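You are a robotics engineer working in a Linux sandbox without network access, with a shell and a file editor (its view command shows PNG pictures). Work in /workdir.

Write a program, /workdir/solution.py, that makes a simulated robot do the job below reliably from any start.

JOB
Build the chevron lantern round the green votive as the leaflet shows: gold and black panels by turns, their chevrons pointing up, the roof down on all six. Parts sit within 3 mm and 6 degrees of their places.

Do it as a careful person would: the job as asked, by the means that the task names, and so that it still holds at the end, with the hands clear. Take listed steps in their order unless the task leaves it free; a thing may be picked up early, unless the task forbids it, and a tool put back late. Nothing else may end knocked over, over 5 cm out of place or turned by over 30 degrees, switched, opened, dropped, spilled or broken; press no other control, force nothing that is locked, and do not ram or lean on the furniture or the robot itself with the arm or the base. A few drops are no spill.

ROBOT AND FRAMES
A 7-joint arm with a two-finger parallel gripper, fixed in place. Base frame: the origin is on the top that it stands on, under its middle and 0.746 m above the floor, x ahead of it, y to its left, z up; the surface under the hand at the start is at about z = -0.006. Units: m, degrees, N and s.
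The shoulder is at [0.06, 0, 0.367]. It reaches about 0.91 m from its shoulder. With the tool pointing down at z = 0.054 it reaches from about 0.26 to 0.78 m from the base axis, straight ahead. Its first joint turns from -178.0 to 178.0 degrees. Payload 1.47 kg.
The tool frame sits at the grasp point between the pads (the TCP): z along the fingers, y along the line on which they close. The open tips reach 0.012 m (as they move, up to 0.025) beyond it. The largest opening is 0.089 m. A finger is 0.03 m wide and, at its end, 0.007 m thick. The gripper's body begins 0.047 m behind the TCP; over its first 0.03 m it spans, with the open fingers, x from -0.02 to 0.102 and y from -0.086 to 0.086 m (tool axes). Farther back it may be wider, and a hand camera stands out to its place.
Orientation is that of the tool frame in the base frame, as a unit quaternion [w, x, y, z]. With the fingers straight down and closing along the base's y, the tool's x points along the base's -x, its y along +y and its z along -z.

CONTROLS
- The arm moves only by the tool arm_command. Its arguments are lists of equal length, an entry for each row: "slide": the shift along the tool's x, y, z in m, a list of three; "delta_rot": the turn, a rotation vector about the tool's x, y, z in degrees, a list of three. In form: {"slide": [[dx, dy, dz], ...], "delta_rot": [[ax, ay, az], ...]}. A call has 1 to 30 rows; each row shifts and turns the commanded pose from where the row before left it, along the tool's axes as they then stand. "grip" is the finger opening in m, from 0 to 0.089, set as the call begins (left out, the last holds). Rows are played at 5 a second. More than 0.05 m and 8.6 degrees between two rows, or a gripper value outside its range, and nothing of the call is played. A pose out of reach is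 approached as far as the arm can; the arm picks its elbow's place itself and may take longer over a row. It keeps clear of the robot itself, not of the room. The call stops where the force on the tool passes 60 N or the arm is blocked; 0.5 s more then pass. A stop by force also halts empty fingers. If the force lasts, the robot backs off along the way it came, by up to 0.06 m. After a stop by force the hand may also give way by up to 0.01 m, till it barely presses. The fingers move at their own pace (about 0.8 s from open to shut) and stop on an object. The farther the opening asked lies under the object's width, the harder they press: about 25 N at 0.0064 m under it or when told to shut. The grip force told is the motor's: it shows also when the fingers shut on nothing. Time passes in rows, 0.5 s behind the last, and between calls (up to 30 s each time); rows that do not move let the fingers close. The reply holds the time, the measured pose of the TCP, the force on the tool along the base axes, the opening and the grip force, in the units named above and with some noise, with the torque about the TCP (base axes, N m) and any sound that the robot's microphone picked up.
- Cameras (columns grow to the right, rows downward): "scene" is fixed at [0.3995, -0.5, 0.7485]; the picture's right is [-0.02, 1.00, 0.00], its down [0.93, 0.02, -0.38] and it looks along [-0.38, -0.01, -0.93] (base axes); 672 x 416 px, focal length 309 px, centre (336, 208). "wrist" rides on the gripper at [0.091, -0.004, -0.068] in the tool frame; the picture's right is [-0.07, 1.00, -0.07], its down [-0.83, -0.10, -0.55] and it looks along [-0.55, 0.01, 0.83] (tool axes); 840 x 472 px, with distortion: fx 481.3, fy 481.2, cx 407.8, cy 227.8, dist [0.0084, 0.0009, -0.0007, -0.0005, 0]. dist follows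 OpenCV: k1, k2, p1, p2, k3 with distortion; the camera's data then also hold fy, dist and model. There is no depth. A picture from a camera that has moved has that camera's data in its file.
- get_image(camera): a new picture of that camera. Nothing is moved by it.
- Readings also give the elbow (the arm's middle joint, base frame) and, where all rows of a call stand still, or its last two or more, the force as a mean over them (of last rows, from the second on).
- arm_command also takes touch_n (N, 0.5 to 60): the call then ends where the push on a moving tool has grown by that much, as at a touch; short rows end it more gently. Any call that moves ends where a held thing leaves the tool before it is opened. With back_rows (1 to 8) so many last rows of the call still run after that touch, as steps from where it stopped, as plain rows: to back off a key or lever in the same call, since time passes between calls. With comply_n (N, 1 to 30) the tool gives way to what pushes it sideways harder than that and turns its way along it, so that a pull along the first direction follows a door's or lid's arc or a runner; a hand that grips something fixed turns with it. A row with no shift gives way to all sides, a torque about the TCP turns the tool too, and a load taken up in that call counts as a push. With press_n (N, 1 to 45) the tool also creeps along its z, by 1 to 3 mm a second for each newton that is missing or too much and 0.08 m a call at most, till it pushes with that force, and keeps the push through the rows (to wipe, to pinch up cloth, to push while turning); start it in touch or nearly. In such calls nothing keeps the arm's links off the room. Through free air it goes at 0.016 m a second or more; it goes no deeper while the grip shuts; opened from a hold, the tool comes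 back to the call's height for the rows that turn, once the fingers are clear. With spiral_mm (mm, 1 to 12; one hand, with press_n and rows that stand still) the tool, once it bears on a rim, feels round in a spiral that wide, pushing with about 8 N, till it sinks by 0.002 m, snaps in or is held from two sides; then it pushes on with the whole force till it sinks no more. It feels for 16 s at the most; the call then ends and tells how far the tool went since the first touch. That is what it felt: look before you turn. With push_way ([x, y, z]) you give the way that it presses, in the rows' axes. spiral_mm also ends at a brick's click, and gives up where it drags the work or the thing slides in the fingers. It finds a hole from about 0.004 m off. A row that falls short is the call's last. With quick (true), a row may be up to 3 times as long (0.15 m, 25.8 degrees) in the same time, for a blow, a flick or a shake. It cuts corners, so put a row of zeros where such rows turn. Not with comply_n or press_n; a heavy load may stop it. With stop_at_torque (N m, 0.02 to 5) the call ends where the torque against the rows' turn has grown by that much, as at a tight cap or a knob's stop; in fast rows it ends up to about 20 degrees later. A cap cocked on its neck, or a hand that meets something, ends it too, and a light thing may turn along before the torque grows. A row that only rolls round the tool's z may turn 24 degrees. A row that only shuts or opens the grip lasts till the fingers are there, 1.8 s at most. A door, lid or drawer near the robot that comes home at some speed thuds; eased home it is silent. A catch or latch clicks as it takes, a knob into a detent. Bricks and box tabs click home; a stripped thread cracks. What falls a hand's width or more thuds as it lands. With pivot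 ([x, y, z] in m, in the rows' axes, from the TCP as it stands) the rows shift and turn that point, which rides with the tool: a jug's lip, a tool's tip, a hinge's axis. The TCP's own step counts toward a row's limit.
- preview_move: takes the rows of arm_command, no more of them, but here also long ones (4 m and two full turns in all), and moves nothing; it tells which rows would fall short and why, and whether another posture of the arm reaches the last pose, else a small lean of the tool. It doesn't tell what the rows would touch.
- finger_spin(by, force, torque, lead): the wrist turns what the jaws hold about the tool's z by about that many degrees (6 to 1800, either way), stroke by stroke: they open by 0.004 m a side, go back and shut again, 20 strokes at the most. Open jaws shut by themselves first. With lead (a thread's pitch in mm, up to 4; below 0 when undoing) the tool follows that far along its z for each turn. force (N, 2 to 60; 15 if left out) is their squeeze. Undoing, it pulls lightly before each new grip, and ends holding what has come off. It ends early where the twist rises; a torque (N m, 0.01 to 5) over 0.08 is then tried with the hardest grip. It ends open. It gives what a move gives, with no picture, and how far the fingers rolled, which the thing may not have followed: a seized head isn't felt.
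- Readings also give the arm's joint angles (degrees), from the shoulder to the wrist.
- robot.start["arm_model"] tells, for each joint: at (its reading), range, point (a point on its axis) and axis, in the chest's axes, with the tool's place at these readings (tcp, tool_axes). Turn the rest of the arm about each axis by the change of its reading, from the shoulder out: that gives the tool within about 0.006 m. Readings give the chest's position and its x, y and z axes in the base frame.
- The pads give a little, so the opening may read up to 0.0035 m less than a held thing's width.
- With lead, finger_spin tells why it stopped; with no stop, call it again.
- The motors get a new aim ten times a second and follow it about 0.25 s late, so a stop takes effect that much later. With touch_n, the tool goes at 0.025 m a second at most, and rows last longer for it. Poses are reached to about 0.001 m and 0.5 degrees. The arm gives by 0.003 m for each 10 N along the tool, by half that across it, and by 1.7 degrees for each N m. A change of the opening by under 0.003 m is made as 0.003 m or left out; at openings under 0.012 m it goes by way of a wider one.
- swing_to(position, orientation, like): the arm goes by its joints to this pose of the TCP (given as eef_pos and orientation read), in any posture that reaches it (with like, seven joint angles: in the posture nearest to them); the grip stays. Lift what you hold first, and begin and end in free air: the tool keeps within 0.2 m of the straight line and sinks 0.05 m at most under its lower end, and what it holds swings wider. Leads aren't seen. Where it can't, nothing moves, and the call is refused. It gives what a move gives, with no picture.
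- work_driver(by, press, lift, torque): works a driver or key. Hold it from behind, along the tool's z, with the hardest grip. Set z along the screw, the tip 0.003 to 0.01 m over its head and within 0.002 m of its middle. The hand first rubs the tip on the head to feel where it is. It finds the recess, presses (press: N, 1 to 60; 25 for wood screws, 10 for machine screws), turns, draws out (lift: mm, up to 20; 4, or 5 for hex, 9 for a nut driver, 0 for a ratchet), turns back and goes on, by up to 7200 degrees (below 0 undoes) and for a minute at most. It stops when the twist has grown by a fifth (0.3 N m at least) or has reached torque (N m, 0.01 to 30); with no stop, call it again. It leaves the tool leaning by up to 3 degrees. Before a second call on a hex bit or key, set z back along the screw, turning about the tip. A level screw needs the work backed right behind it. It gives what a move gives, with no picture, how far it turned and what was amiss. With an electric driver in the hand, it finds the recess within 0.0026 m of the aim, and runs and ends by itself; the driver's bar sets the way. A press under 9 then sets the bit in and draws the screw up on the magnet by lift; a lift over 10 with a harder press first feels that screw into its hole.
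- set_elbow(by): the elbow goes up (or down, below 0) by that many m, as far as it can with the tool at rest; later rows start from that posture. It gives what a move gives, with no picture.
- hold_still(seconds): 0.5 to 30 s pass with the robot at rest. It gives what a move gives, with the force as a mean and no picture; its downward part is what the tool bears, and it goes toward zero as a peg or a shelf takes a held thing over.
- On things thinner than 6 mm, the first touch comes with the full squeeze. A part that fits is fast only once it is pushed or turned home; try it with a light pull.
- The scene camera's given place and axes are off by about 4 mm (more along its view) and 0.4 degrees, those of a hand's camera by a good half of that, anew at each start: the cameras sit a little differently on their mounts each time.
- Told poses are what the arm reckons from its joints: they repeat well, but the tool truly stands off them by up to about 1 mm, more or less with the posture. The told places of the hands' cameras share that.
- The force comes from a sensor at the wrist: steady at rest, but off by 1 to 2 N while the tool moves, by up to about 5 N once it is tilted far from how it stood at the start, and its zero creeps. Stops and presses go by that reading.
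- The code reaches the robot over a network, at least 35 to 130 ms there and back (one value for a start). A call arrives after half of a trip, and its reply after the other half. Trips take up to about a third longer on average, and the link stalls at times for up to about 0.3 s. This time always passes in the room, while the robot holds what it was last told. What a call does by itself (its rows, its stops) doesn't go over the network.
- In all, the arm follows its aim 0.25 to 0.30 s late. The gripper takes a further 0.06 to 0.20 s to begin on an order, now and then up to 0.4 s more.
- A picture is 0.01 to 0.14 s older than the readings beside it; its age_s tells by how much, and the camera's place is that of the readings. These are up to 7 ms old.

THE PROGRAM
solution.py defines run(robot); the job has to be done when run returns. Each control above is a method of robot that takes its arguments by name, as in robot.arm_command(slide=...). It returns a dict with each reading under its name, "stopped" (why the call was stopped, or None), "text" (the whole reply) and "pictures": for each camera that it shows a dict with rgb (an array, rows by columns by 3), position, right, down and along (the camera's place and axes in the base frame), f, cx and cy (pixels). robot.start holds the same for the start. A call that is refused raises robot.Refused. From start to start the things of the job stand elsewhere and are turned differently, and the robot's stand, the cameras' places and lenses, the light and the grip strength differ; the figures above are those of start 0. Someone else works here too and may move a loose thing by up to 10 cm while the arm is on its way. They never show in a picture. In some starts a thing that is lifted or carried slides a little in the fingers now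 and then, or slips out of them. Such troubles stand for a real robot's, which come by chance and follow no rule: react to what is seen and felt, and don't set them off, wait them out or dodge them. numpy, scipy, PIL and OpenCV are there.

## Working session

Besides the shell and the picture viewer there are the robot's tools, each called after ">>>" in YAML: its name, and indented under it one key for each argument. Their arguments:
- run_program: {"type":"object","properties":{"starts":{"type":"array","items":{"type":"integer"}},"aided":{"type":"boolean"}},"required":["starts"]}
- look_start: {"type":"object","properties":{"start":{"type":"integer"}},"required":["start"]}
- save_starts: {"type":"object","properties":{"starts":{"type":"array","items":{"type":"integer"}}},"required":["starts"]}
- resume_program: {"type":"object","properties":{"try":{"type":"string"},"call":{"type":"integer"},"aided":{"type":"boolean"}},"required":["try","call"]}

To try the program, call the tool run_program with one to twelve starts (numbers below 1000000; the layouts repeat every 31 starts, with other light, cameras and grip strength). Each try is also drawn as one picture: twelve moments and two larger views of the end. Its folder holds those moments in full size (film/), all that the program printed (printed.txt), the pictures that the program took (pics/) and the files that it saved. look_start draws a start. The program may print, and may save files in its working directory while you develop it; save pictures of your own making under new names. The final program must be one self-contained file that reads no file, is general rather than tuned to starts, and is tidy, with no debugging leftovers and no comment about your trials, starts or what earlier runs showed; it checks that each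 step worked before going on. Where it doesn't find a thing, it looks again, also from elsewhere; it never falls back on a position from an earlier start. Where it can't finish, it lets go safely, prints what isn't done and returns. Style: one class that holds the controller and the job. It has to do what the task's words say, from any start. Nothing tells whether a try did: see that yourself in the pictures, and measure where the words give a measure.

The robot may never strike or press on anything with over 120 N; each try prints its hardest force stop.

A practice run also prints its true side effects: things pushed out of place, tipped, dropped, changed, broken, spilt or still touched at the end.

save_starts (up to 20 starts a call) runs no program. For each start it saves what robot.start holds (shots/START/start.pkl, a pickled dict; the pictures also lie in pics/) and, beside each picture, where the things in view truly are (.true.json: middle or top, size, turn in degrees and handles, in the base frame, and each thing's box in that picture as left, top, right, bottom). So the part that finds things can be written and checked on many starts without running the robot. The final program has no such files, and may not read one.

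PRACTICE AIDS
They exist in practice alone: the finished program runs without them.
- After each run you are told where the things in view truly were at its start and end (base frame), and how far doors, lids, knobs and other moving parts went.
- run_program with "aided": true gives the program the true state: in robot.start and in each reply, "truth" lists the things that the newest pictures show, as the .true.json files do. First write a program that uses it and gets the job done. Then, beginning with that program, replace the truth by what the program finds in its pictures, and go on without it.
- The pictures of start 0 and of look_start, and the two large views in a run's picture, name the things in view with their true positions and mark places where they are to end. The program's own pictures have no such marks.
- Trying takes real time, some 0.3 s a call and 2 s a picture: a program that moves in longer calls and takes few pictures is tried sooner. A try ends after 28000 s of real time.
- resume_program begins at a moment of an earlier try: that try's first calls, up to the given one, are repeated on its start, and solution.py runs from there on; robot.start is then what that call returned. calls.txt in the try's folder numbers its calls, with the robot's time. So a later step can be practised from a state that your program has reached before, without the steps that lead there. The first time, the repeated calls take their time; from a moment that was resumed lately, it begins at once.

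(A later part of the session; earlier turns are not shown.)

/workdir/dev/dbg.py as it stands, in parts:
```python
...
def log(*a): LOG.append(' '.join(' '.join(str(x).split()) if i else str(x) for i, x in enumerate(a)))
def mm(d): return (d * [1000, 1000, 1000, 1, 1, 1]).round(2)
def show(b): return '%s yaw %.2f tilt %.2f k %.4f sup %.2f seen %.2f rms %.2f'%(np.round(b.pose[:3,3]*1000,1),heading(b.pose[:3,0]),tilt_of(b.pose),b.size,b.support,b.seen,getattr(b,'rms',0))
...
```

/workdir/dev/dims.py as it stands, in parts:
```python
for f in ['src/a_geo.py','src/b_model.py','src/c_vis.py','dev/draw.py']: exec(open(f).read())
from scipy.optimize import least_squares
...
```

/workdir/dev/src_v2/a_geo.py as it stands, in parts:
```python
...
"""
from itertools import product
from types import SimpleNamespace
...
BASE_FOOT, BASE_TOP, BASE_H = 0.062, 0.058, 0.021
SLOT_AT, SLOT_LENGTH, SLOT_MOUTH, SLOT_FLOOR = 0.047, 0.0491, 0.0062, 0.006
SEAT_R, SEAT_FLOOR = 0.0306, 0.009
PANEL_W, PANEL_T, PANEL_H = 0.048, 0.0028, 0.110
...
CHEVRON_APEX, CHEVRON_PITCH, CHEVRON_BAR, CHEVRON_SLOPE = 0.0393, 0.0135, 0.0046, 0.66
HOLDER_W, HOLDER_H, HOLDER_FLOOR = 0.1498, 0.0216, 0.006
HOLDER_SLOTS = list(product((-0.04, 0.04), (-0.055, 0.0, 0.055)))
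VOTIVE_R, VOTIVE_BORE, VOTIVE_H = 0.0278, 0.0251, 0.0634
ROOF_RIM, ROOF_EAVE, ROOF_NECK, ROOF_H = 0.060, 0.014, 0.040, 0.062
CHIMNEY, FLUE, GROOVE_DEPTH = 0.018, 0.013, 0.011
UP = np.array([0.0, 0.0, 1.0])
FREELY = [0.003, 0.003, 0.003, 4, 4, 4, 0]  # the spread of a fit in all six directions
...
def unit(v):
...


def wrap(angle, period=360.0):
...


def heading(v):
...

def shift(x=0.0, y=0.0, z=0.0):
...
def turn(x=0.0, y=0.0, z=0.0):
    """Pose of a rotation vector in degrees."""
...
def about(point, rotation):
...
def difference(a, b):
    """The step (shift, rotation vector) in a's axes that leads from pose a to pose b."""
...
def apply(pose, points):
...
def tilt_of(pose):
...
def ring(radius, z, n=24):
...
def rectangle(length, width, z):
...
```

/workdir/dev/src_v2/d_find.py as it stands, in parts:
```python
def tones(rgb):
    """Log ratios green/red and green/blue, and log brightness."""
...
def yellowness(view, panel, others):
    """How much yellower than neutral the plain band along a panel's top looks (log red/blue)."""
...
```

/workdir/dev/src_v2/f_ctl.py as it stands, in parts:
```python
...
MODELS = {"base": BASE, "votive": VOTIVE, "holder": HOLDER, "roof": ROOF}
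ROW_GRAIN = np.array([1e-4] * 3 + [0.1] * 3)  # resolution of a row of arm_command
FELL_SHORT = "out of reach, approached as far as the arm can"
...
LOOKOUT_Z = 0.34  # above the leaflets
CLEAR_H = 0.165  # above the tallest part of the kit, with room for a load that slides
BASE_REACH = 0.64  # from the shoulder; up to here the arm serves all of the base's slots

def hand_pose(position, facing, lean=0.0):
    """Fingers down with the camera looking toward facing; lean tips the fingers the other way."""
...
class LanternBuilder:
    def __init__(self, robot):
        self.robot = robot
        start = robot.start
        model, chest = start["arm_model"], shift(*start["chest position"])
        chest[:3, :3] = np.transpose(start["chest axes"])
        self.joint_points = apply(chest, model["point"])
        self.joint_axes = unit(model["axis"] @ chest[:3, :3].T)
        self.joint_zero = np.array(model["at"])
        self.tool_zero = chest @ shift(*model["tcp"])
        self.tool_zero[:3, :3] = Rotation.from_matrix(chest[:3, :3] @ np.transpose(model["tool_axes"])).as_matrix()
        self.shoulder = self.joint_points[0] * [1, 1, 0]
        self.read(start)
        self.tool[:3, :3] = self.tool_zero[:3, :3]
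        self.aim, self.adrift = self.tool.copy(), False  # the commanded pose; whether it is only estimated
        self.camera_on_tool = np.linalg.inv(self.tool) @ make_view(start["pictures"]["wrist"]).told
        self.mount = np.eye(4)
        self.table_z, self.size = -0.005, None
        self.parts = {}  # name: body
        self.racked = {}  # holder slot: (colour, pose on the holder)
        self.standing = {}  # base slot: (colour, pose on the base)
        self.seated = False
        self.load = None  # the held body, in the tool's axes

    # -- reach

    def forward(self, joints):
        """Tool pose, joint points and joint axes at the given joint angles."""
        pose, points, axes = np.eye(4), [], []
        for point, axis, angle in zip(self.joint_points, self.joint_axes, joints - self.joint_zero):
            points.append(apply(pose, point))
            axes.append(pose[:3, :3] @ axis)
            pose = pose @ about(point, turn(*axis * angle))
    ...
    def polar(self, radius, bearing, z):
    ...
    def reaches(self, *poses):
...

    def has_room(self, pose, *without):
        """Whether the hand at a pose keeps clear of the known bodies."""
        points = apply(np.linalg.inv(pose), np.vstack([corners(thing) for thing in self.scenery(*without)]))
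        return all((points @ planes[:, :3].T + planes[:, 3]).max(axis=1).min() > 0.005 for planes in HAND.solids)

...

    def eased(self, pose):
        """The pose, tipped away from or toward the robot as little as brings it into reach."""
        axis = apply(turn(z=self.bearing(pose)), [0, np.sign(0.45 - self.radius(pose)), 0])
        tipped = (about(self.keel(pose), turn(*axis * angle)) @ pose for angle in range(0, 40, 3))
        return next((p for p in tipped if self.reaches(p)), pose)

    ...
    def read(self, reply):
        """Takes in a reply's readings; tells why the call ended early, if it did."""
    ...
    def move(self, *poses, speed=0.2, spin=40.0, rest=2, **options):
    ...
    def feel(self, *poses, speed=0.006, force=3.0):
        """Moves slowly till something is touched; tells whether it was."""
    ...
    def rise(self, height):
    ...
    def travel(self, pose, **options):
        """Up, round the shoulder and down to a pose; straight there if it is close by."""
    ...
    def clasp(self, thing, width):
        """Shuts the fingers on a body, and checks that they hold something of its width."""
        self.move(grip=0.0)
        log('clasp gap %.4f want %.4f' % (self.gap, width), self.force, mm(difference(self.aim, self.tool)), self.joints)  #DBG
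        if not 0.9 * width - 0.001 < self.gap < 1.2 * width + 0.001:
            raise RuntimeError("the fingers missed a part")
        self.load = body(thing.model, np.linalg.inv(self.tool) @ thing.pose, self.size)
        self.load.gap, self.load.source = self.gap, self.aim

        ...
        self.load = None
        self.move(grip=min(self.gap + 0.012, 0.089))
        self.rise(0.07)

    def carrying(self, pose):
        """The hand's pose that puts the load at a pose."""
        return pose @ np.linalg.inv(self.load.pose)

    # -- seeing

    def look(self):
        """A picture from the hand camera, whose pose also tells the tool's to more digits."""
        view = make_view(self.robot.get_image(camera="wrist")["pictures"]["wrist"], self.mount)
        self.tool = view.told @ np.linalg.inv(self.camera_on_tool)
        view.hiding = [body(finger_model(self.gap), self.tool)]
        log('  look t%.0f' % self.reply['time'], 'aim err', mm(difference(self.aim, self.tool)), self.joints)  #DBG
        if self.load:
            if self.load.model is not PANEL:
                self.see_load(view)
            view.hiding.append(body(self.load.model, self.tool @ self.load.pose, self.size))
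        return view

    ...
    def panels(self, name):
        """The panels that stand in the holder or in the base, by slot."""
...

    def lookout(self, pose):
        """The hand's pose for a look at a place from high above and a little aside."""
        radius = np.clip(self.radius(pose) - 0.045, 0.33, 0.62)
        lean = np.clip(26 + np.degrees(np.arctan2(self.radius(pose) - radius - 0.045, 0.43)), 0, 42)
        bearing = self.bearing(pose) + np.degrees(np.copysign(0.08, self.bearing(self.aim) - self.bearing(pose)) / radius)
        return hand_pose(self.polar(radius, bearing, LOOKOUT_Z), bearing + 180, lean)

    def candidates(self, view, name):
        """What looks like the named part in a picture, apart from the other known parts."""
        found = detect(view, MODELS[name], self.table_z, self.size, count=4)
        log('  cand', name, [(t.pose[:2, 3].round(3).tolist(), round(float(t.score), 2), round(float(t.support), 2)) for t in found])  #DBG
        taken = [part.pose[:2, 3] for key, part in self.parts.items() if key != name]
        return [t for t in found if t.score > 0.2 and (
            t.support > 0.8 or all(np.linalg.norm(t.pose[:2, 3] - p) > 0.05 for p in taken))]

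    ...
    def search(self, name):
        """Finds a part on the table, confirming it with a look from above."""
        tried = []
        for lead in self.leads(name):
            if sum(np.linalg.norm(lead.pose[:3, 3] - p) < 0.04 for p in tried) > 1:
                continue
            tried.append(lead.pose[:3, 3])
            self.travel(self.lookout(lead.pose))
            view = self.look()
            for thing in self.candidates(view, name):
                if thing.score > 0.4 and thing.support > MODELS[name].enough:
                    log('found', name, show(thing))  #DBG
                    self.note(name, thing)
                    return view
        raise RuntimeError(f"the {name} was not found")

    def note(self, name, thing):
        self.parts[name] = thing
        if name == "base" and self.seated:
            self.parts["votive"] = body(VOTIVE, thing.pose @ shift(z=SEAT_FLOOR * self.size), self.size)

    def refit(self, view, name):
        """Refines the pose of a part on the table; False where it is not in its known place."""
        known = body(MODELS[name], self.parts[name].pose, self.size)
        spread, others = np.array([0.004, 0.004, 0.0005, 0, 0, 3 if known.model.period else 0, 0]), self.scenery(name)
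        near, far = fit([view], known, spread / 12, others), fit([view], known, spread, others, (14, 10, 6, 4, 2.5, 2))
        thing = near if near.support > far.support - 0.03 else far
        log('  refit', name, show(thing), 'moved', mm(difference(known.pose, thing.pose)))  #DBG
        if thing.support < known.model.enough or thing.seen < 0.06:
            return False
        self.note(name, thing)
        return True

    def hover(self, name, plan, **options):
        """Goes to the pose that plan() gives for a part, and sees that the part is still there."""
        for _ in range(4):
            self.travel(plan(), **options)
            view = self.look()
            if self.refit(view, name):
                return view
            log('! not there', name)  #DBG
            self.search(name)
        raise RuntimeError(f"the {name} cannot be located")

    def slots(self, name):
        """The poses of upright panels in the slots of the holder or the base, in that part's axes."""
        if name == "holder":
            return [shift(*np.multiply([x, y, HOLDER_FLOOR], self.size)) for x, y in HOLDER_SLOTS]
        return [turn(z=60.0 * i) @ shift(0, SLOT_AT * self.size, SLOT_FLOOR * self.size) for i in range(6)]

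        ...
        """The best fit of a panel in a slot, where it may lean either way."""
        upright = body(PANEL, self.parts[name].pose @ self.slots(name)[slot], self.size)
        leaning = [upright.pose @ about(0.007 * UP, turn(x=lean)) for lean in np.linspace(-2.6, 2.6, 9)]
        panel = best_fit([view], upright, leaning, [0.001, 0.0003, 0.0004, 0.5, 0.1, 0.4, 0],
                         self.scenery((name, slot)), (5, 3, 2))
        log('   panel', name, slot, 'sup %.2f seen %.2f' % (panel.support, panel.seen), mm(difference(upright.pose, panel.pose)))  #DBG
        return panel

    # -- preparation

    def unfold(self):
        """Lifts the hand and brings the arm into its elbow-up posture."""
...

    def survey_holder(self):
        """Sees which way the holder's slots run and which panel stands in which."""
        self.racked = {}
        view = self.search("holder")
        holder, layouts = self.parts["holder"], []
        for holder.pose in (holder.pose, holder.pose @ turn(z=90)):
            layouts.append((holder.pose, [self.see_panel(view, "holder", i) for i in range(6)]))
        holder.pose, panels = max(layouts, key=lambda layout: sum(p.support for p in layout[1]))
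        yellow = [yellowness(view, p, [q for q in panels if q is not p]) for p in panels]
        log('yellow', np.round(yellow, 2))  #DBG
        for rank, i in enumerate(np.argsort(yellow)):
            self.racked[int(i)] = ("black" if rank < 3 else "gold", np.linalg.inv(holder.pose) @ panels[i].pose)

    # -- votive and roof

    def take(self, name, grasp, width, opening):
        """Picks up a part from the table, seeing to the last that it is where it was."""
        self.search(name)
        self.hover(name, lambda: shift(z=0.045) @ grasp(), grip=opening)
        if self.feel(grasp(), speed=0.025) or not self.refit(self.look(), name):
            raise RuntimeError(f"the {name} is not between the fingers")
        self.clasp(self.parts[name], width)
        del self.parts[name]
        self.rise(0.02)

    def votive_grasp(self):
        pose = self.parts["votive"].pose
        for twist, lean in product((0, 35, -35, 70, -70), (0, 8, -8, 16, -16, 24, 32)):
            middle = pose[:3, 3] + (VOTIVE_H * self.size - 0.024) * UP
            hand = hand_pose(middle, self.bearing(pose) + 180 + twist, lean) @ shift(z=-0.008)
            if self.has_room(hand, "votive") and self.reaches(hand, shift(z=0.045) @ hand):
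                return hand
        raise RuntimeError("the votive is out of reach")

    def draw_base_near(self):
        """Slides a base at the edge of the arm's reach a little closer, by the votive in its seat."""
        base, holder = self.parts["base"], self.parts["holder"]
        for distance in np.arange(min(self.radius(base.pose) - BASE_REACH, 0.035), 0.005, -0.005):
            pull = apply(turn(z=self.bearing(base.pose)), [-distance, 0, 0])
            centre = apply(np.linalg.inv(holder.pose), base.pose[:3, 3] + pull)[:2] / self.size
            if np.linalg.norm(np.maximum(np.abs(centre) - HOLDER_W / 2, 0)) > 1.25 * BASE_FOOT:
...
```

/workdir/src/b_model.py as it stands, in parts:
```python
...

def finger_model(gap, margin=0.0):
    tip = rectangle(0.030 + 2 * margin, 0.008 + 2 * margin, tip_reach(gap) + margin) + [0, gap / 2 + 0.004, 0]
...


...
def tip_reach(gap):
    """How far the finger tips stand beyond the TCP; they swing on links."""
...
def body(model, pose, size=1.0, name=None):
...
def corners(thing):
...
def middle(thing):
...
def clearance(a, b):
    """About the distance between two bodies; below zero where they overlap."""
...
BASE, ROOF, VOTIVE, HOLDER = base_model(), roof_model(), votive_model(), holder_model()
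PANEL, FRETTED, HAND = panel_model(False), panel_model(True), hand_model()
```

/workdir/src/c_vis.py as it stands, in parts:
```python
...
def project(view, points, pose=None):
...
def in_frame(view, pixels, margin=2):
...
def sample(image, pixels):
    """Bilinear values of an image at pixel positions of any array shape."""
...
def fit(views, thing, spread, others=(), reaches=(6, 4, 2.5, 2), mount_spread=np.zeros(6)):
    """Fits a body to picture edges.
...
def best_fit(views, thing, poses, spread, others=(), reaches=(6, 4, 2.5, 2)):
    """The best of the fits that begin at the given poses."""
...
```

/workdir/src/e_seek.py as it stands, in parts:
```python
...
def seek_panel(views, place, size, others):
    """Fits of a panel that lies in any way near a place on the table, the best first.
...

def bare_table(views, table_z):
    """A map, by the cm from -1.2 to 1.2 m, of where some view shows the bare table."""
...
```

View /workdir/tmp/q.png

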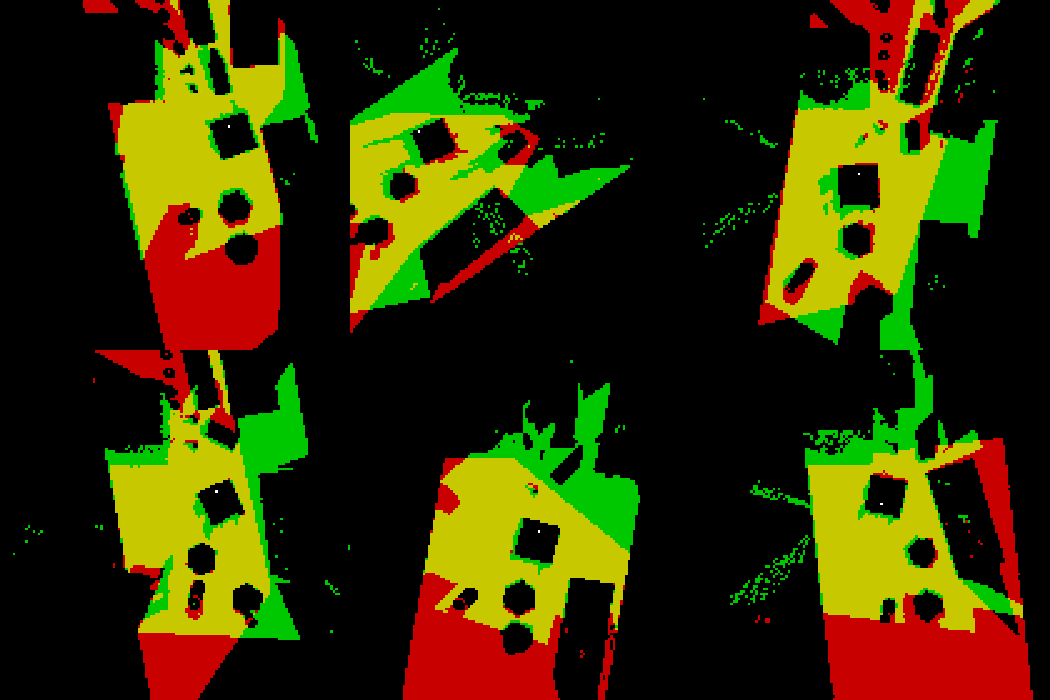

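```bash
cd /workdir && python3 - <<'E'
s=open('src/f_ctl.py').read()
def rep(a,b,new):
    global s
    i=s.index(a); j=s.index(b,i) if b else len(s)
    s=s[:i]+new+s[j:]
s=s.replace('''ROW_GRAIN =''','''BASE_SLOTS = {"gold": (0, 2, 4), "black": (1, 3, 5)}
LOAD_SPREAD = {"votive": [0.0003, 0.0003, 0.003, 0.3, 0.3, 0, 0], "roof": [0.002, 0.002, 0.003, 2, 2, 3, 0]}
ROW_GRAIN =''')
rep('''        self.parts = {}''','''    # -- reach''','''        self.parts = {}  # name: body
        self.slotted = {}  # (part, slot): panel in that part's axes, named by its colour
        self.strays = []  # panels in no slot
        self.load = None  # the held body, in the tool's axes
        self.seated = False  # whether the votive stands in the base
        self.ground = None  # map of the table where nothing unknown stands
        self.setbacks = 0

''')
rep('''    def has_room''','''    def eased''','''    def has_room(self, pose, gap, obstacles, target=()):
        """Whether hand and fingers keep clear of the table and the obstacles, and the hand of its target."""
        hand, fingers = body(HAND, pose), body(finger_model(round(gap, 4)), pose @ shift(z=-0.004))
        return all(corners(limb)[:, 2].min() > self.table_z + margin and all(clearance(limb, t) > margin for t in things)
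                   for limb, margin, things in ((fingers, 0.001, obstacles), (hand, 0.005, [*obstacles, *target])))

    def over_known_ground(self, thing):
        """Whether the low parts of a body are where nothing unknown stands on the table."""
        points = apply(thing.pose, thing.model.dots * thing.size)
        cells = np.clip(np.round(points[points[:, 2] < 0.2, :2] * 100).astype(int) + 120, 0, 240)
        return np.sum(~self.ground[cells[:, 0], cells[:, 1]]) <= 0.01 * len(points)

    def keel(self, pose):
        """The point under the fingers or their load that is as low as any part of them or the hand."""
        points = apply(pose, np.r_[rectangle(0.03, 0.03, 0.025), corners(self.load) if self.load else [[0, 0, 0.025]]])
        return np.r_[points[:, :2].mean(axis=0), min(points[:, 2].min(), apply(pose, HAND.corners)[:, 2].min())]

''')
s=s.replace('''            self.load = None
            raise RuntimeError("a part slipped out of the fingers")''','''            self.lose(self.held())
            raise RuntimeError("a part slipped out of the fingers")''')
rep('''        self.load = body(thing.model, np.linalg''','''    # -- seeing''','''        self.load = body(thing.model, np.linalg.inv(self.tool) @ thing.pose, self.size, thing.name)
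        self.load.gap, self.load.source = self.gap, self.aim

    def release(self):
        self.load = None
        self.move(grip=min(self.gap + 0.012, 0.089))
        self.rise(0.07)

    def held(self):
        return body(self.load.model, self.tool @ self.load.pose, self.size, self.load.name)

    def carrying(self, pose):
        """The hand's pose that puts the load at a pose."""
        return pose @ np.linalg.inv(self.load.pose)

    def lose(self, thing):
        """Notes where a part was last, to look for it from there."""
        self.load = None
        if thing.name in MODELS:
            self.parts[thing.name] = thing
        else:
            self.strays.append(thing)

    def set_down(self, pose):
        """Lowers the load till it rests, with the hand at about the given pose, and lets go."""
        self.travel(shift(z=0.04) @ pose)
        self.feel(shift(z=-0.01) @ pose, speed=0.012)
        self.lose(self.held())
        self.release()

''')
rep('''        view.hiding = [body(finger''','''    def lookout''','''        view.hiding = [body(finger_model(self.gap, 0.002), self.tool)]
        log('  look t%.0f' % self.reply['time'], 'aim err', mm(difference(self.aim, self.tool)), self.joints)  #DBG
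        if self.load:
            if self.load.model is not PANEL:
                self.see_load(view)
            view.hiding.append(self.held())
        return view

    def look_round(self, place, twists=(-120, 0, 120)):
        """Slanting pictures of a place from several sides."""
        views = []
        for twist in sorted(twists, reverse=bool(self.twist(self.aim) > 0)):
            facing = self.bearing(shift(*place)) + 180 + twist
            spot = shift(*place + apply(turn(z=facing), [-0.07, 0, 0]))
            position = self.polar(np.clip(self.radius(spot), 0.3, 0.66), self.bearing(spot), 0.29)
            self.travel(self.eased(hand_pose(position, facing)), grip=0.089)
            views.append(self.look())
        return views

    def see_load(self, view):
        """Measures how a part that shows its face sits in the fingers, where it may have slid or turned."""
        pose, grip = self.held().pose, self.load.pose
        if self.load.model is FRETTED:
            turned = [self.tool @ about(tip_reach(self.gap) * UP, turn(y=a)) @ grip for a in range(-48, 49, 6)]
        else:
            turned = [pose @ turn(z=wrap(a, 60)) for a in np.arange(0, self.load.model.period or 1, 6)]
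        guesses = [shift(z=-drop) @ guess for drop in np.arange(0, 0.016, 0.005) for guess in turned]
        spread = LOAD_SPREAD.get(self.load.name, FREELY)
        thing = best_fit([view], self.load, guesses, spread, reaches=(14, 9, 6, 4))
        thing = fit([view], thing, spread)
        log('  load', show(thing), mm(difference(pose, thing.pose)))  #DBG
        if thing.support > 0.5 and thing.seen > 0.15:
            self.load.pose = np.linalg.inv(self.tool) @ thing.pose

    def scenery(self, *without):
        """Every known body but the named parts and the panels named as (part, slot)."""
        things = dict(self.parts)
        for key, panel in self.slotted.items():
            things[key] = body(PANEL, self.parts[key[0]].pose @ panel.pose, self.size)
        return [thing for key, thing in things.items() if key not in without] + [s for s in self.strays if s.support]

''')
rep('''        bearing = self.bearing(pose) + np.degrees(np.copysign''','''    def candidates''','''        bearing = self.bearing(pose) + np.degrees(np.copysign(0.08, self.bearing(self.aim) - self.bearing(pose)) / radius)
        position = self.polar(radius, bearing, LOOKOUT_Z)
        if "base" in self.parts:
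            astray = (position - self.parts["base"].pose[:3, 3]) * [1, 1, 0]
            position -= unit(astray) * max(0.0, np.linalg.norm(astray) - KIT_RANGE)
        return hand_pose(position, bearing + 180, lean)

''')
s=s.replace('''BASE_REACH =''','''KIT_RANGE = 0.27  # from the base; lookouts stay this near, away from the walls
BASE_REACH =''')
s=s.replace('''                if thing.score > 0.4 and thing.support > MODELS[name].enough:''','''                agreed = lead.score > 0.4 and np.linalg.norm((thing.pose - lead.pose)[:3, 3]) < 0.015
                if (thing.score > 0.4 or agreed) and thing.support > MODELS[name].enough:''')
rep('''    def note''','''    def refit''','''    def note(self, name, thing):
        self.parts[name], thing.name = thing, name
        if name == "base" and self.seated:
            self.note("votive", body(VOTIVE, thing.pose @ shift(z=SEAT_FLOOR * self.size), self.size))

''')
rep('''    def refit''','''    def hover''','''    def refit(self, views, name):
        """Refines the pose of a part; False where the pictures show that it is not in its known place."""
        known = body(MODELS[name], self.parts[name].pose, self.size)
        spread, others = np.array([0.004, 0.004, 0.0005, 0, 0, 3 if known.model.period else 0, 0]), self.scenery(name)
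        near, far = fit(views, known, spread / 12, others), fit(views, known, spread, others, (14, 10, 6, 4, 2.5, 2))
        thing = near if near.support > far.support - 0.03 else far
        log('  refit', name, show(thing), 'moved', mm(difference(known.pose, thing.pose)))  #DBG
        if near.seen > 0.08 and thing.support > known.model.enough:
            self.note(name, thing)
        return near.seen <= 0.08 or thing.support > known.model.enough

''')
s=s.replace("if self.refit(view, name):","if self.refit([view], name):")
rep('''    def slots(self''','''    # -- preparation''','''    def seat(self, key):
        """The pose of an upright panel in a slot, given as (part, slot)."""
        name, slot = key
        if name == "holder":
            return self.parts[name].pose @ shift(*np.multiply([*HOLDER_SLOTS[slot], HOLDER_FLOOR], self.size))
        return self.parts[name].pose @ turn(z=60.0 * slot) @ shift(0, SLOT_AT * self.size, SLOT_FLOOR * self.size)

    def see_panel(self, views, key):
        """The best fit of a panel in a slot, where it may lean either way."""
        upright = body(PANEL, self.seat(key), self.size)
        leaning = [upright.pose @ about(0.007 * UP, turn(x=lean)) for lean in np.linspace(-5.2, 5.2, 17)]
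        panel = best_fit(views, upright, leaning, [0.001, 0.0003, 0.0004, 0.5, 0.1, 0.4, 0], self.scenery(key), (5, 3, 2))
        log('   panel', *key, 'sup %.2f seen %.2f' % (panel.support, panel.seen), mm(difference(upright.pose, panel.pose)))  #DBG
        return panel

    def note_panel(self, key, pose, colour):
        self.slotted[key] = body(PANEL, np.linalg.inv(self.parts[key[0]].pose) @ pose, self.size, colour)

''')
rep('''    def survey_holder''',None,'''    def survey_holder(self):
        """Sees which way the holder's slots run and which panel stands in which."""
        views = [self.search("holder")]
        holder, keys = self.parts["holder"], [("holder", i) for i in range(6)]
        for twists in ((), (-120, 0, 120)):
            views += self.look_round(middle(holder), twists)
            layouts = []
            for holder.pose in (holder.pose, holder.pose @ turn(z=90)):
                layouts.append((holder.pose, [self.see_panel(views, key) for key in keys]))
            holder.pose, panels = max(layouts, key=lambda layout: sum(p.support for p in layout[1]))
            yellow = np.mean([[yellowness(v, p, [q for q in panels if q is not p]) for p in panels] for v in views], axis=0)
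            log('yellow', np.round(yellow, 2))  #DBG
            if np.diff(np.sort(yellow))[2] > 0.2 and min(p.support for p in panels) > PANEL.enough:
                for key, panel, gold in zip(keys, panels, yellow > np.median(yellow)):
                    self.note_panel(key, panel.pose, "gold" if gold else "black")
                return
        raise RuntimeError("three gold and three black panels are not seen in the holder")

    # -- votive

    def take(self, name, grasp, width, opening):
        """Picks up the votive or the roof, seeing to the last that it is where it was."""
        self.hover(name, lambda: shift(z=0.045) @ grasp(), grip=opening)
        if self.feel(grasp(), speed=0.025) or not self.refit([self.look()], name):
            raise RuntimeError(f"the {name} is not between the fingers")
        self.clasp(self.parts[name], width)
        del self.parts[name]
        self.rise(0.02)

    def votive_grasp(self):
        votive = self.parts["votive"]
        for twist, lean in product((0, 35, -35, 70, -70), (0, 8, -8, 16, -16, 24, 32)):
            waist = votive.pose[:3, 3] + (VOTIVE_H * self.size - 0.024) * UP
            hand = hand_pose(waist, self.bearing(votive.pose) + 180 + twist, lean) @ shift(z=-0.008)
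            if self.has_room(hand, 0.08, self.scenery("votive"), [votive]) and self.reaches(hand, shift(z=0.045) @ hand):
                return hand
        raise RuntimeError("the votive is out of reach")

    def draw_base_near(self):
        """Slides a base at the edge of the arm's reach a little closer, by the votive in its seat."""
        base = self.parts["base"]
        for distance in np.arange(min(self.radius(base.pose) - BASE_REACH, 0.035), 0.005, -0.005):
            pull = apply(turn(z=self.bearing(base.pose)), [-distance, 0, 0])
            if clearance(body(BASE, shift(*pull) @ base.pose, self.size), self.parts["holder"]) > 0.01:
                lifted = shift(z=0.002) @ self.aim
                self.move(lifted, shift(*pull + 0.002 * unit(pull)) @ lifted, shift(*pull) @ lifted,
                          shift(*pull) @ self.aim, speed=0.015)
                base.pose = shift(*pull) @ base.pose
                log('pulled', distance, self.force)  #DBG
                return

    def place_votive(self):
        if not self.seated:
            self.search("votive")
            self.take("votive", self.votive_grasp, 2 * VOTIVE_R * self.size, 0.08)
            self.seat_votive()
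        view = self.hover("base", lambda: self.lookout(self.parts["base"].pose))
        votive = fit([view], self.parts["votive"], [0.002, 0.002, 0.001, 0, 0, 0, 0])
        log('seated votive', show(votive), mm(difference(self.parts["votive"].pose, votive.pose)))  #DBG
        if votive.support < 0.4:
            self.seated = False
            raise RuntimeError("the votive is not seen in its seat")

    def seat_votive(self):
        yaw = heading(self.held().pose[:3, 0]) - self.bearing(self.aim)

        def hand(height):
            base = self.parts["base"].pose
            floor = base[:3, 3] + SEAT_FLOOR * self.size * UP
            return self.carrying(shift(*floor + height * UP) @ turn(z=self.bearing(base) + yaw))

        self.hover("base", lambda: hand(0.09))
        self.move(hand(0.03), speed=0.1, rest=0)
        touched = self.feel(hand(-0.006), speed=0.01, force=5)
        log('votive down at', mm(difference(hand(0), self.tool)))  #DBG
        if not touched or self.tool[2, 3] > hand(0.008)[2, 3]:
            raise RuntimeError("the votive did not enter its seat")
        self.draw_base_near()
        self.seated = True
        self.note("base", self.parts["base"])
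        self.release()

    # -- panels

    def panel_grasp(self, key):
        """The hand's pose on the top of a panel in the holder, or None where it cannot get there."""
        def hand(flip, lean):
            depth = min(0.016, 0.037 + 0.0019 * lean)
            return self.seat(key) @ turn(z=flip) @ shift(z=PANEL_H * self.size - depth) @ turn(x=180) @ turn(y=lean)

        flips = sorted((0, 180), key=lambda flip: abs(self.twist(hand(flip, 0))))
        poses = (hand(flip, lean) for lean, flip in product((0, -5, 5, -10, 10, -15, 15, -20, 20, 30), flips))
        others, target = self.scenery(key), [body(PANEL, self.seat(key), self.size)]
        return next((p for p in poses if abs(self.twist(p)) < 125 and self.has_room(p, 0.02, others, target)
                     and self.reaches(p, shift(z=0.055) @ p)), None)

    def pick_panel(self, key, grasp):
        """Takes a panel by its faces out of the holder."""
        grip = np.linalg.inv(self.seat(key)) @ grasp
        view = self.hover("holder", lambda: shift(z=0.055) @ self.seat(key) @ grip, grip=0.02)
        panel = self.see_panel([view], key)
        log('pick', key, self.slotted[key].name, 'yellow %.2f' % yellowness(view, panel, []))  #DBG
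        if panel.support < PANEL.enough:
            self.lose(body(PANEL, self.seat(key), self.size, self.slotted.pop(key).name))
            raise RuntimeError("a panel is not in its place in the holder")
        foot = self.seat(key) @ shift(x=difference(self.seat(key), panel.pose @ shift(z=PANEL_H * self.size))[0])
        if self.feel(foot @ grip, speed=0.025) or self.see_panel([self.look()], key).support < 0.3:
            raise RuntimeError("the panel is not between the fingers")
        self.clasp(body(PANEL, foot, self.size, self.slotted[key].name), PANEL_T * self.size)
        del self.slotted[key]
        self.move(shift(z=0.025) @ self.aim, speed=0.03, rest=0)

    def vacancies(self, colour):
        """The free slots of the base that are meant for a colour."""
        return [("base", i) for i in BASE_SLOTS[colour] if ("base", i) not in self.slotted]

    def insert_panel(self, key, flip):
        """Puts the held panel into a slot, one corner first.

        Tipped, and set back along the slot, the panel sinks till its lower edge meets the slot's
        rear end. That touch tells its height. It then slides forward, straightens and goes down.
        """
        corner, depth = [PANEL_W * self.size / 2, 0, 0], (BASE_H - SLOT_FLOOR) * self.size
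        slack = 0.0005 if key[0] == "base" else 0.002

        def hand(along, height, tip=0.0, across=0.0):
            foot = self.seat(key) @ turn(z=flip) @ shift(along, across, depth + height)
            return self.carrying(foot @ about(corner, turn(y=tip)))

        for doubt, aside in ((0, 0), (0.0005, 0), (0.0015, 0.0012), (0.0015, -0.0012), (0.0035, 0.0024), (0.0035, -0.0024)):
            back, front = -0.003 - slack - doubt, 0.0013 + doubt
            self.hover(key[0], lambda: hand(0, 0.04))
            self.move(hand(back, 0.034, 5, aside), spin=15, rest=0)
            if self.feel(hand(back, -0.008, 5, aside), speed=0.008, force=2.5):
                slid = self.tool[2, 3] - hand(back, -0.004 * self.size, 5)[2, 3]
                log(' slid %.1f' % (slid * 1000), self.force)  #DBG
                self.load.pose = self.load.pose @ shift(z=-slid)
                self.move(hand(back, -0.0025, 5, aside), hand(front, -0.0025, 5, aside), speed=0.006, rest=0)
                touched = self.feel(hand(front, -0.007, 2, aside), hand(doubt, -0.011, 0, aside),
                                    hand(doubt, -depth - 0.008, 0, aside), force=4)
                log(' down at', mm(difference(hand(0, -depth) @ self.load.pose, self.held().pose)), self.force, self.joints)  #DBG
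                if touched and self.tool[2, 3] < hand(0, 0.002 - depth)[2, 3]:
                    return self.leave_panel(key)
                self.load.pose = self.load.pose @ shift(z=slid)
            log('! insertion failed', key, mm(difference(hand(0, 0) @ self.load.pose, self.held().pose)))  #DBG
            self.rise(0.025)
        raise RuntimeError("a panel does not go into its slot")

    def leave_panel(self, key):
        """Lets go of a panel in a slot, and sees that it stands there."""
        colour = self.load.name
        self.note_panel(key, self.seat(key), colour)
        self.release()
        views = [self.look()]
        panel = self.see_panel(views, key) if self.refit(views, key[0]) else None
        if not panel or panel.support < PANEL.enough:
            self.lose(body(PANEL, self.seat(key), self.size, self.slotted.pop(key).name))
            raise RuntimeError("a panel is not seen in its slot")
        self.note_panel(key, panel.pose, colour)

    def place_panels(self):
        """Fills the base, gold before black; a fallen panel is fetched as soon as the hand can get at it."""
        while self.vacancies("gold") or self.vacancies("black"):
            if any(self.rescue(stray) for stray in list(self.strays)):
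                continue
            keys = [key for key in self.slotted if key[0] == "holder"]
            keys.sort(key=lambda key: (self.slotted[key].name != "gold", -self.radius(self.seat(key))))
            source = next((key for key in keys if self.panel_grasp(key) is not None), None)
            if not source:
                raise RuntimeError("no panel is left that can be taken")
            self.pick_panel(source, self.panel_grasp(source))
            key = self.vacancies(self.load.name)[0]
            hands = {flip: self.carrying(self.seat(key) @ turn(z=flip) @ shift(z=0.015) @ turn(y=5)) for flip in (0, 180)}
            self.insert_panel(key, min(hands, key=lambda flip: (not self.reaches(hands[flip]), abs(self.twist(hands[flip])))))

    # -- fallen panels

    def find_stray(self, last):
        """Looks for a panel round its last place and round the kit; also maps the free ground."""
        for place in (middle(last), middle(self.parts["holder"]), middle(self.parts["base"])):
            views = self.look_round(place)
            for name in ("holder", "base"):
                if not self.refit(views, name):
                    self.search(name)
            for key, known in self.slotted.items():
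                self.note_panel(key, self.see_panel(views, key).pose, known.name)
            others = self.scenery()
            found = seek_panel(views, np.r_[place[:2], self.table_z], self.size, others)
            log('  seek', [('%.2f %.2f %.2f' % (q.raw, q.support, q.seen)) for q in found])  #DBG
            if not found or found[0].support < PANEL.enough:
                continue
            views += self.look_round(middle(found[0]), (-60, 60))
            poses = [p.pose @ shift(z=i * CHEVRON_PITCH * self.size) for p in found for i in (0, -1, 1)]
            panel = best_fit(views, found[0], poses, FREELY, others)
            log('stray', show(panel), 'middle', middle(panel).round(4), TRUE(self, panel))  #DBG
            if panel.support > 0.55:
                self.ground = known_ground(views, self.table_z, [panel, *others])
                return panel
        return None

    def stray_grasps(self, panel):
        """The free grasps on a loose panel, by its long edges or by its faces."""
        w, t, h = np.array([PANEL_W, PANEL_T, PANEL_H]) * self.size
        sites = [(shift(z=z * h) @ turn(x=side) @ turn(z=90), FRETTED, w, (0.008, 0.004, 0.0012))
                 for z in (0.88, 0.78, 0.68, 0.58, 0.48, 0.35, 0.2) for side in (90, -90)]
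        sites += [(shift(x * w, 0, z * h) @ turn(y=way), PANEL, t, (0.026, 0.018))
                  for x, z, way in [(0, 1, 180), (0, 0, 0), *((x, z, -180 * x) for x in (0.5, -0.5) for z in (0.8, 0.6, 0.3))]]
        others = self.scenery()
        for (site, model, width, depths), flip, lean in product(sites, (0, 180), range(-75, 76, 5)):
            for depth in depths:
                corner = shift(np.sign(lean) * 0.015, 0, -tip_reach(width))
                hand = panel.pose @ site @ turn(z=flip) @ shift(z=depth) @ turn(y=lean) @ corner
                way = [hand, hand @ shift(z=-0.03), shift(z=0.04) @ hand @ shift(z=-0.03)]
                if self.may_pass(way, width + 0.01, others, [panel]):
                    lever = np.linalg.norm((middle(panel) - apply(hand, tip_reach(width) * UP))[:2])
                    yield SimpleNamespace(way=way, model=model, width=width, grip=np.linalg.inv(hand) @ panel.pose,
                                          cost=self.awkwardness(hand) + 0.3 * depths.index(depth) + 2 * lever)
                    break

    def may_pass(self, way, gap, obstacles, target=()):
        return all(tilt_of(pose) > 118 and abs(self.twist(pose)) < 150 and self.has_room(pose, gap, obstacles, target)
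                   and self.over_known_ground(body(HAND, pose)) for pose in way)

    def awkwardness(self, hand):
        return ((180 - tilt_of(hand)) / 45) ** 2 + (self.twist(hand) / 180) ** 2

    def stand_for(self, grip, gap, colour):
        """The best (cost, slot, flip) to stand a panel in that is held in a given way, or None."""
        keys = self.vacancies(colour) + [("holder", i) for i in range(6) if ("holder", i) not in self.slotted]
        hands = {(key, flip): self.seat(key) @ turn(z=flip) @ np.linalg.inv(grip) for key, flip in product(keys, (0, 180))}
        for (key, flip), hand in sorted(hands.items(), key=lambda item: self.awkwardness(item[1])):
            way = [hand, shift(z=0.012) @ hand @ grip @ turn(y=5) @ np.linalg.inv(grip), shift(z=0.06) @ hand]
            if self.may_pass(way, gap + 0.012, self.scenery()) and self.reaches(*way):
                return self.awkwardness(hand), key, flip
        return None

    def plan_rescue(self, panel):
        """The best grasp from which a loose panel can be stood up, or else the best of all."""
        grasps = sorted(self.stray_grasps(panel), key=lambda g: g.cost + ((180 - tilt_of(g.grip)) / 45) ** 2)
        direct = (g for g in grasps if tilt_of(g.grip) > 118 and self.reaches(*g.way) and self.stand_for(g.grip, g.width, panel.name))
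        indirect = (g for g in sorted(grasps, key=lambda g: g.cost) if self.reaches(*g.way))
        return next(direct, None) or next(indirect, None)

    def lay_flat(self):
        """Lays the held panel on a free patch of the table, turned so that it can be stood up from there."""
        pose, others = self.held().pose, self.scenery()
        leaning = shift(z=0.88 * PANEL_H * self.size) @ turn(x=90) @ turn(z=90) @ turn(y=-45) @ shift(z=-0.04)
        spots = [(r, self.bearing(self.parts["base"].pose) + a) for r in (0.4, 0.45, 0.5, 0.55, 0.6) for a in range(-50, 51, 5)]
        spots.sort(key=lambda spot: np.linalg.norm(self.polar(*spot, 0) - pose[:3, 3]))
        for roll, way, (radius, bearing) in product((0, 180, 25, -25, 155, -155, 45, -45, 135, -135), (0, 30, -30), spots):
            flat = shift(*self.polar(radius, bearing, self.table_z)) @ turn(z=bearing + way - 90) @ turn(x=90)
            hand = self.carrying(flat @ turn(z=roll))
            hand = shift(z=self.table_z - self.keel(hand)[2]) @ hand
            patch = body(PANEL, flat @ shift(z=-0.4 * PANEL_H), 1.8)
            if (self.over_known_ground(patch) and all(clearance(patch, o) > 0.02 for o in others)
                    and self.may_pass([hand, flat @ leaning @ turn(z=180)], self.gap + 0.012, others)
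                    and self.reaches(hand, shift(z=0.07) @ hand)):
                log('lay flat', roll, way, radius, bearing)  #DBG
                return self.set_down(hand)
        raise RuntimeError("there is no room to lay a panel down")

    def rescue(self, stray):
        """Brings a fallen panel one step nearer to standing in a slot; False where it cannot be got at."""
        stray.support = 0.0
        panel = self.find_stray(stray)
        if not panel:
            return False
        panel.name, remaining = stray.name, [s for s in self.strays if s is not stray]
        for key in self.vacancies(panel.name) + [("holder", i) for i in range(6)]:
            if key not in self.slotted and tilt_of(panel.pose) < 8 and np.linalg.norm((panel.pose - self.seat(key))[:3, 3]) < 0.004:
                log('stray stands in', key)  #DBG
                self.note_panel(key, panel.pose, panel.name)
                self.strays = remaining
                return True
        grasp = self.plan_rescue(panel)
        self.strays = [*remaining, panel]
        if not grasp:
            log('! no grasp')  #DBG
            return False
        log('grasp', 'edge' if grasp.width > 0.01 else 'face', 'lean %.0f twist %.0f then %.0f cost %.2f' % (180 - tilt_of(grasp.way[0]), self.twist(grasp.way[0]), 180 - tilt_of(grasp.grip), grasp.cost), np.linalg.inv(grasp.grip)[:3, 3].round(3))  #DBG
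        self.pick_stray(panel, grasp)
        self.strays = remaining
        self.move(shift(z=0.025) @ self.aim, speed=0.03, rest=0)
        self.rise(0.05)
        self.look()
        stand = self.stand_for(self.load.pose, self.gap, panel.name)
        log('stand', stand)  #DBG
        if stand:
            self.insert_panel(*stand[1:])
        else:
            self.lay_flat()
            raise RuntimeError("a fallen panel has to be gripped anew")
        return True

    def pick_stray(self, panel, grasp):
        """Closes in along the fingers, which may come to rest on what the panel lies on, and grips it."""
        self.travel(grasp.way[1], grip=grasp.width + 0.01)
        seen = fit([self.look()], panel, np.multiply(FREELY, 0.1), [o for o in self.scenery() if o is not panel])
        log('  close', show(seen), mm(difference(panel.pose, seen.pose)))  #DBG
        if seen.seen > 0.3 and seen.support < 0.3:
            raise RuntimeError("the fallen panel has moved")
        if self.feel(grasp.way[0] @ shift(z=0.004), speed=0.01):
            short = difference(self.tool, grasp.way[0])[2]
            log('  touched %.1f short' % (short * 1000), self.force)  #DBG
            if short > 0.005:
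                raise RuntimeError("something is in the fingers' way")
            self.move(grasp.way[0] @ shift(z=tip_reach(self.gap) - tip_reach(grasp.width) - short - 0.0003), rest=0)
        self.clasp(body(grasp.model, panel.pose, self.size, panel.name), grasp.width)

    # -- roof

    def roof_grasp(self):
        roof = self.parts["roof"]
        pose = roof.pose
        flats = sorted(wrap(heading(pose[:3, 0]) - self.bearing(pose), 60) + np.arange(-60, 61, 60), key=abs)
        options = [*product(sorted(range(-20, 41, 4), key=abs), flats), *product((40, 44, 48), flats[0] * np.array([0.6, 0.3, 0]))]
        for lean, twist in options:
            facing, slant = self.bearing(pose) + 180 + twist, np.sin(np.radians(lean))
            tips = apply(turn(z=facing), [-0.004 * slant, 0, ROOF_NECK * self.size + 0.002 + 0.012 * abs(slant)])
            hand = hand_pose(pose[:3, 3] + tips, facing, lean) @ shift(z=-tip_reach(2 * CHIMNEY * self.size))
            if self.has_room(hand, 0.062, self.scenery("roof"), [roof]) and self.reaches(hand, shift(z=0.045) @ hand):
                log('  roof lean', lean, 'twist %.0f flat %.0f' % (twist, flats[0]))  #DBG
                return hand
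        raise RuntimeError("the roof is out of reach")

    def roof_seat(self):
        return self.parts["base"].pose @ shift(z=(SLOT_FLOOR + PANEL_H - GROOVE_DEPTH) * self.size)

    def seat_roof(self):
        """Lowers the held roof till its groove has taken the tops of all six panels."""
        def hand(height, x=0.0, y=0.0):
            hands = [self.carrying(self.roof_seat() @ shift(x, y, height) @ turn(z=60.0 * i)) for i in range(6)]
            return min(hands, key=lambda pose: abs(self.twist(pose) - twist))

        twist = 0.0
        self.look()
        twist = self.twist(hand(0))
        for x, y, _ in [(0, 0, 0), (0, 0, 0), *ring(0.002, 0, 6)]:
            self.hover("base", lambda: hand(0.046))
            self.move(hand(0.031, x, y), speed=0.05, rest=0)
            touched = self.feel(hand(0.007, x, y), hand(0.004), hand(-0.007), speed=0.008, force=5)
            log('roof down at', mm(difference(hand(0) @ self.load.pose, self.held().pose)), self.force, self.joints)  #DBG
            if touched and self.tool[2, 3] < hand(0.002)[2, 3]:
                self.note("roof", self.held())
                return self.release()
            log('! roof not down')  #DBG
            self.rise(0.025)
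        raise RuntimeError("the roof does not go down on the panels")

    def place_roof(self):
        self.search("roof")
        for tolerance in (0.0018, 0.0022, 0.003):
            self.take("roof", self.roof_grasp, 2 * CHIMNEY * self.size, 0.062)
            self.seat_roof()
            views = self.look_round(middle(self.parts["roof"]))
            roof = fit(views, self.parts["roof"], FREELY, (), (10, 6, 4, 2.5, 2))
            if roof.support < 0.5 or not self.refit(views, "base"):
                break
            self.note("roof", roof)
            log('roof sits', show(roof), mm(difference(self.roof_seat(), roof.pose)))  #DBG
            if np.linalg.norm((roof.pose - self.roof_seat())[:3, 3]) < tolerance and tilt_of(roof.pose) < 2:
                return
            log('! roof off')  #DBG
        raise RuntimeError("the roof is not seen to sit squarely on the lantern")

    # -- the job

    def let_go(self):
        """Frees the hand, putting what it holds back where it was taken."""
        for action in (lambda: self.rise(0.03), lambda: self.set_down(self.load.source)):
            if self.load:
                with suppress(RuntimeError):
                    action()
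        with suppress(RuntimeError):
            if self.load:
                self.feel(shift(z=self.table_z - self.keel(self.aim)[2] - 0.005) @ self.aim, speed=0.025)
                self.lose(self.held())
            self.release()

    def attempt(self, step):
        """Repeats a step till it is done; False where there were too many setbacks."""
        while self.setbacks < MOST_SETBACKS:
            try:
                step()
                return True
            except (RuntimeError, self.robot.Refused) as setback:
                log('! setback t%.0f' % self.reply['time'], step.__name__, setback)  #DBG
                print(f"Setback: {setback}")
                self.setbacks += 1
                self.let_go()
        return False

    def build(self):
        steps = [(self.unfold, "raising the arm"), (self.calibrate, "measuring the base"),
                 (self.survey_holder, "finding the panels"), (self.place_votive, "seating the votive"),
                 (self.place_panels, "setting the panels"), (self.place_roof, "putting on the roof")]
        while steps and self.attempt(steps[0][0]):
            del steps[0]
        print("Not done: " + ", ".join(words for _, words in steps) if steps else "The lantern is built.")


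def run(robot):
    LanternBuilder(robot).build()
''')
s=s.replace('''KIT_RANGE =''','''MOST_SETBACKS = 12
KIT_RANGE =''')
open('src/f_ctl.py','w').write(s)

s=open('src/e_seek.py').read()
i=s.index('def bare_table')
s=s[:i]+'''def known_ground(views, table_z, things):
    """A map, by the cm from -1.2 to 1.2 m, of where the table is seen bare or bears one of the things."""
    places = np.dstack([*np.mgrid[-120:121, -120:121] / 100, np.full((241, 241), table_z)])
    known = np.zeros((241, 241), np.uint8)
    for thing in things:
        cv2.fillConvexPoly(known, cv2.convexHull(np.int32(np.round(corners(thing)[:, 1::-1] * 100 + 120))), 1)
    known = cv2.dilate(known, np.ones((5, 5))) > 0
    for view in views:
        image, pixels = tones(cv2.blur(view.rgb, (3, 3)))[..., :2], project(view, places)
        table = np.median(image[image.sum(2) > np.percentile(image.sum(2), 80)], axis=0)
        known |= in_frame(view, pixels) & np.all(np.abs(sample(image, pixels) - table) < 0.075, axis=2)
    return known


'''
open('src/e_seek.py','w').write(s)
s=open('src/a_geo.py').read()
s=s.replace("from itertools import product","from contextlib import suppress\nfrom functools import lru_cache\nfrom itertools import product")
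open('src/a_geo.py','w').write(s)
s=open('src/b_model.py').read()
s=s.replace("def finger_model","@lru_cache\ndef finger_model")
open('src/b_model.py','w').write(s)
E
cat >> dev/dbg.py <<'E'
def TRUE(b, p):
    T = [o['truth'] for _, _, o in b.robot.calls if isinstance(o, dict) and 'truth' in o]
    T = [t for t in T[-1] if 'chevron panel' in t['name']] if T else []
    if not T: return ''
    t = min(T, key=lambda t: np.linalg.norm(t['centre'] - middle(p)))
    return 'TRUE %s err %s tilt %d' % (t['name'][0], ((middle(p) - t['centre']) * 1000).round(1), t['tilt'])
E
cat > dev/x_drop.py <<'E'
_pick = LanternBuilder.pick_panel
def pick(b, key, grasp):
    _pick(b, key, grasp)
    if not hasattr(b, 'rng'):
        b.rng = np.random.default_rng(int(b.size * 1e6)); b.n = 0; b.when = b.rng.choice(6, DROPS, replace=False)
    n = len([k for k in b.slotted if k[0] == 'base'])
    if n in b.when:
        b.when = b.when[b.when != n]
        b.move(shift(*b.rng.normal(0, [0.004, 0.004, 0.015]) + 0.04 * UP) @ b.aim @ turn(*b.rng.normal(0, 4, 3)))
        b.lose(b.held()); b.move(grip=0.02); b.move(shift(z=0.05) @ b.aim)
        raise RuntimeError('practice drop %d' % n)
LanternBuilder.pick_panel = pick
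DROPS = 2
MOST_SETBACKS = 7
def print(*a): log('! print', *a) if 'Setback' not in a[0] else None
E
./mk.sh dev/x_drop.py
```

```text
(no output)
```

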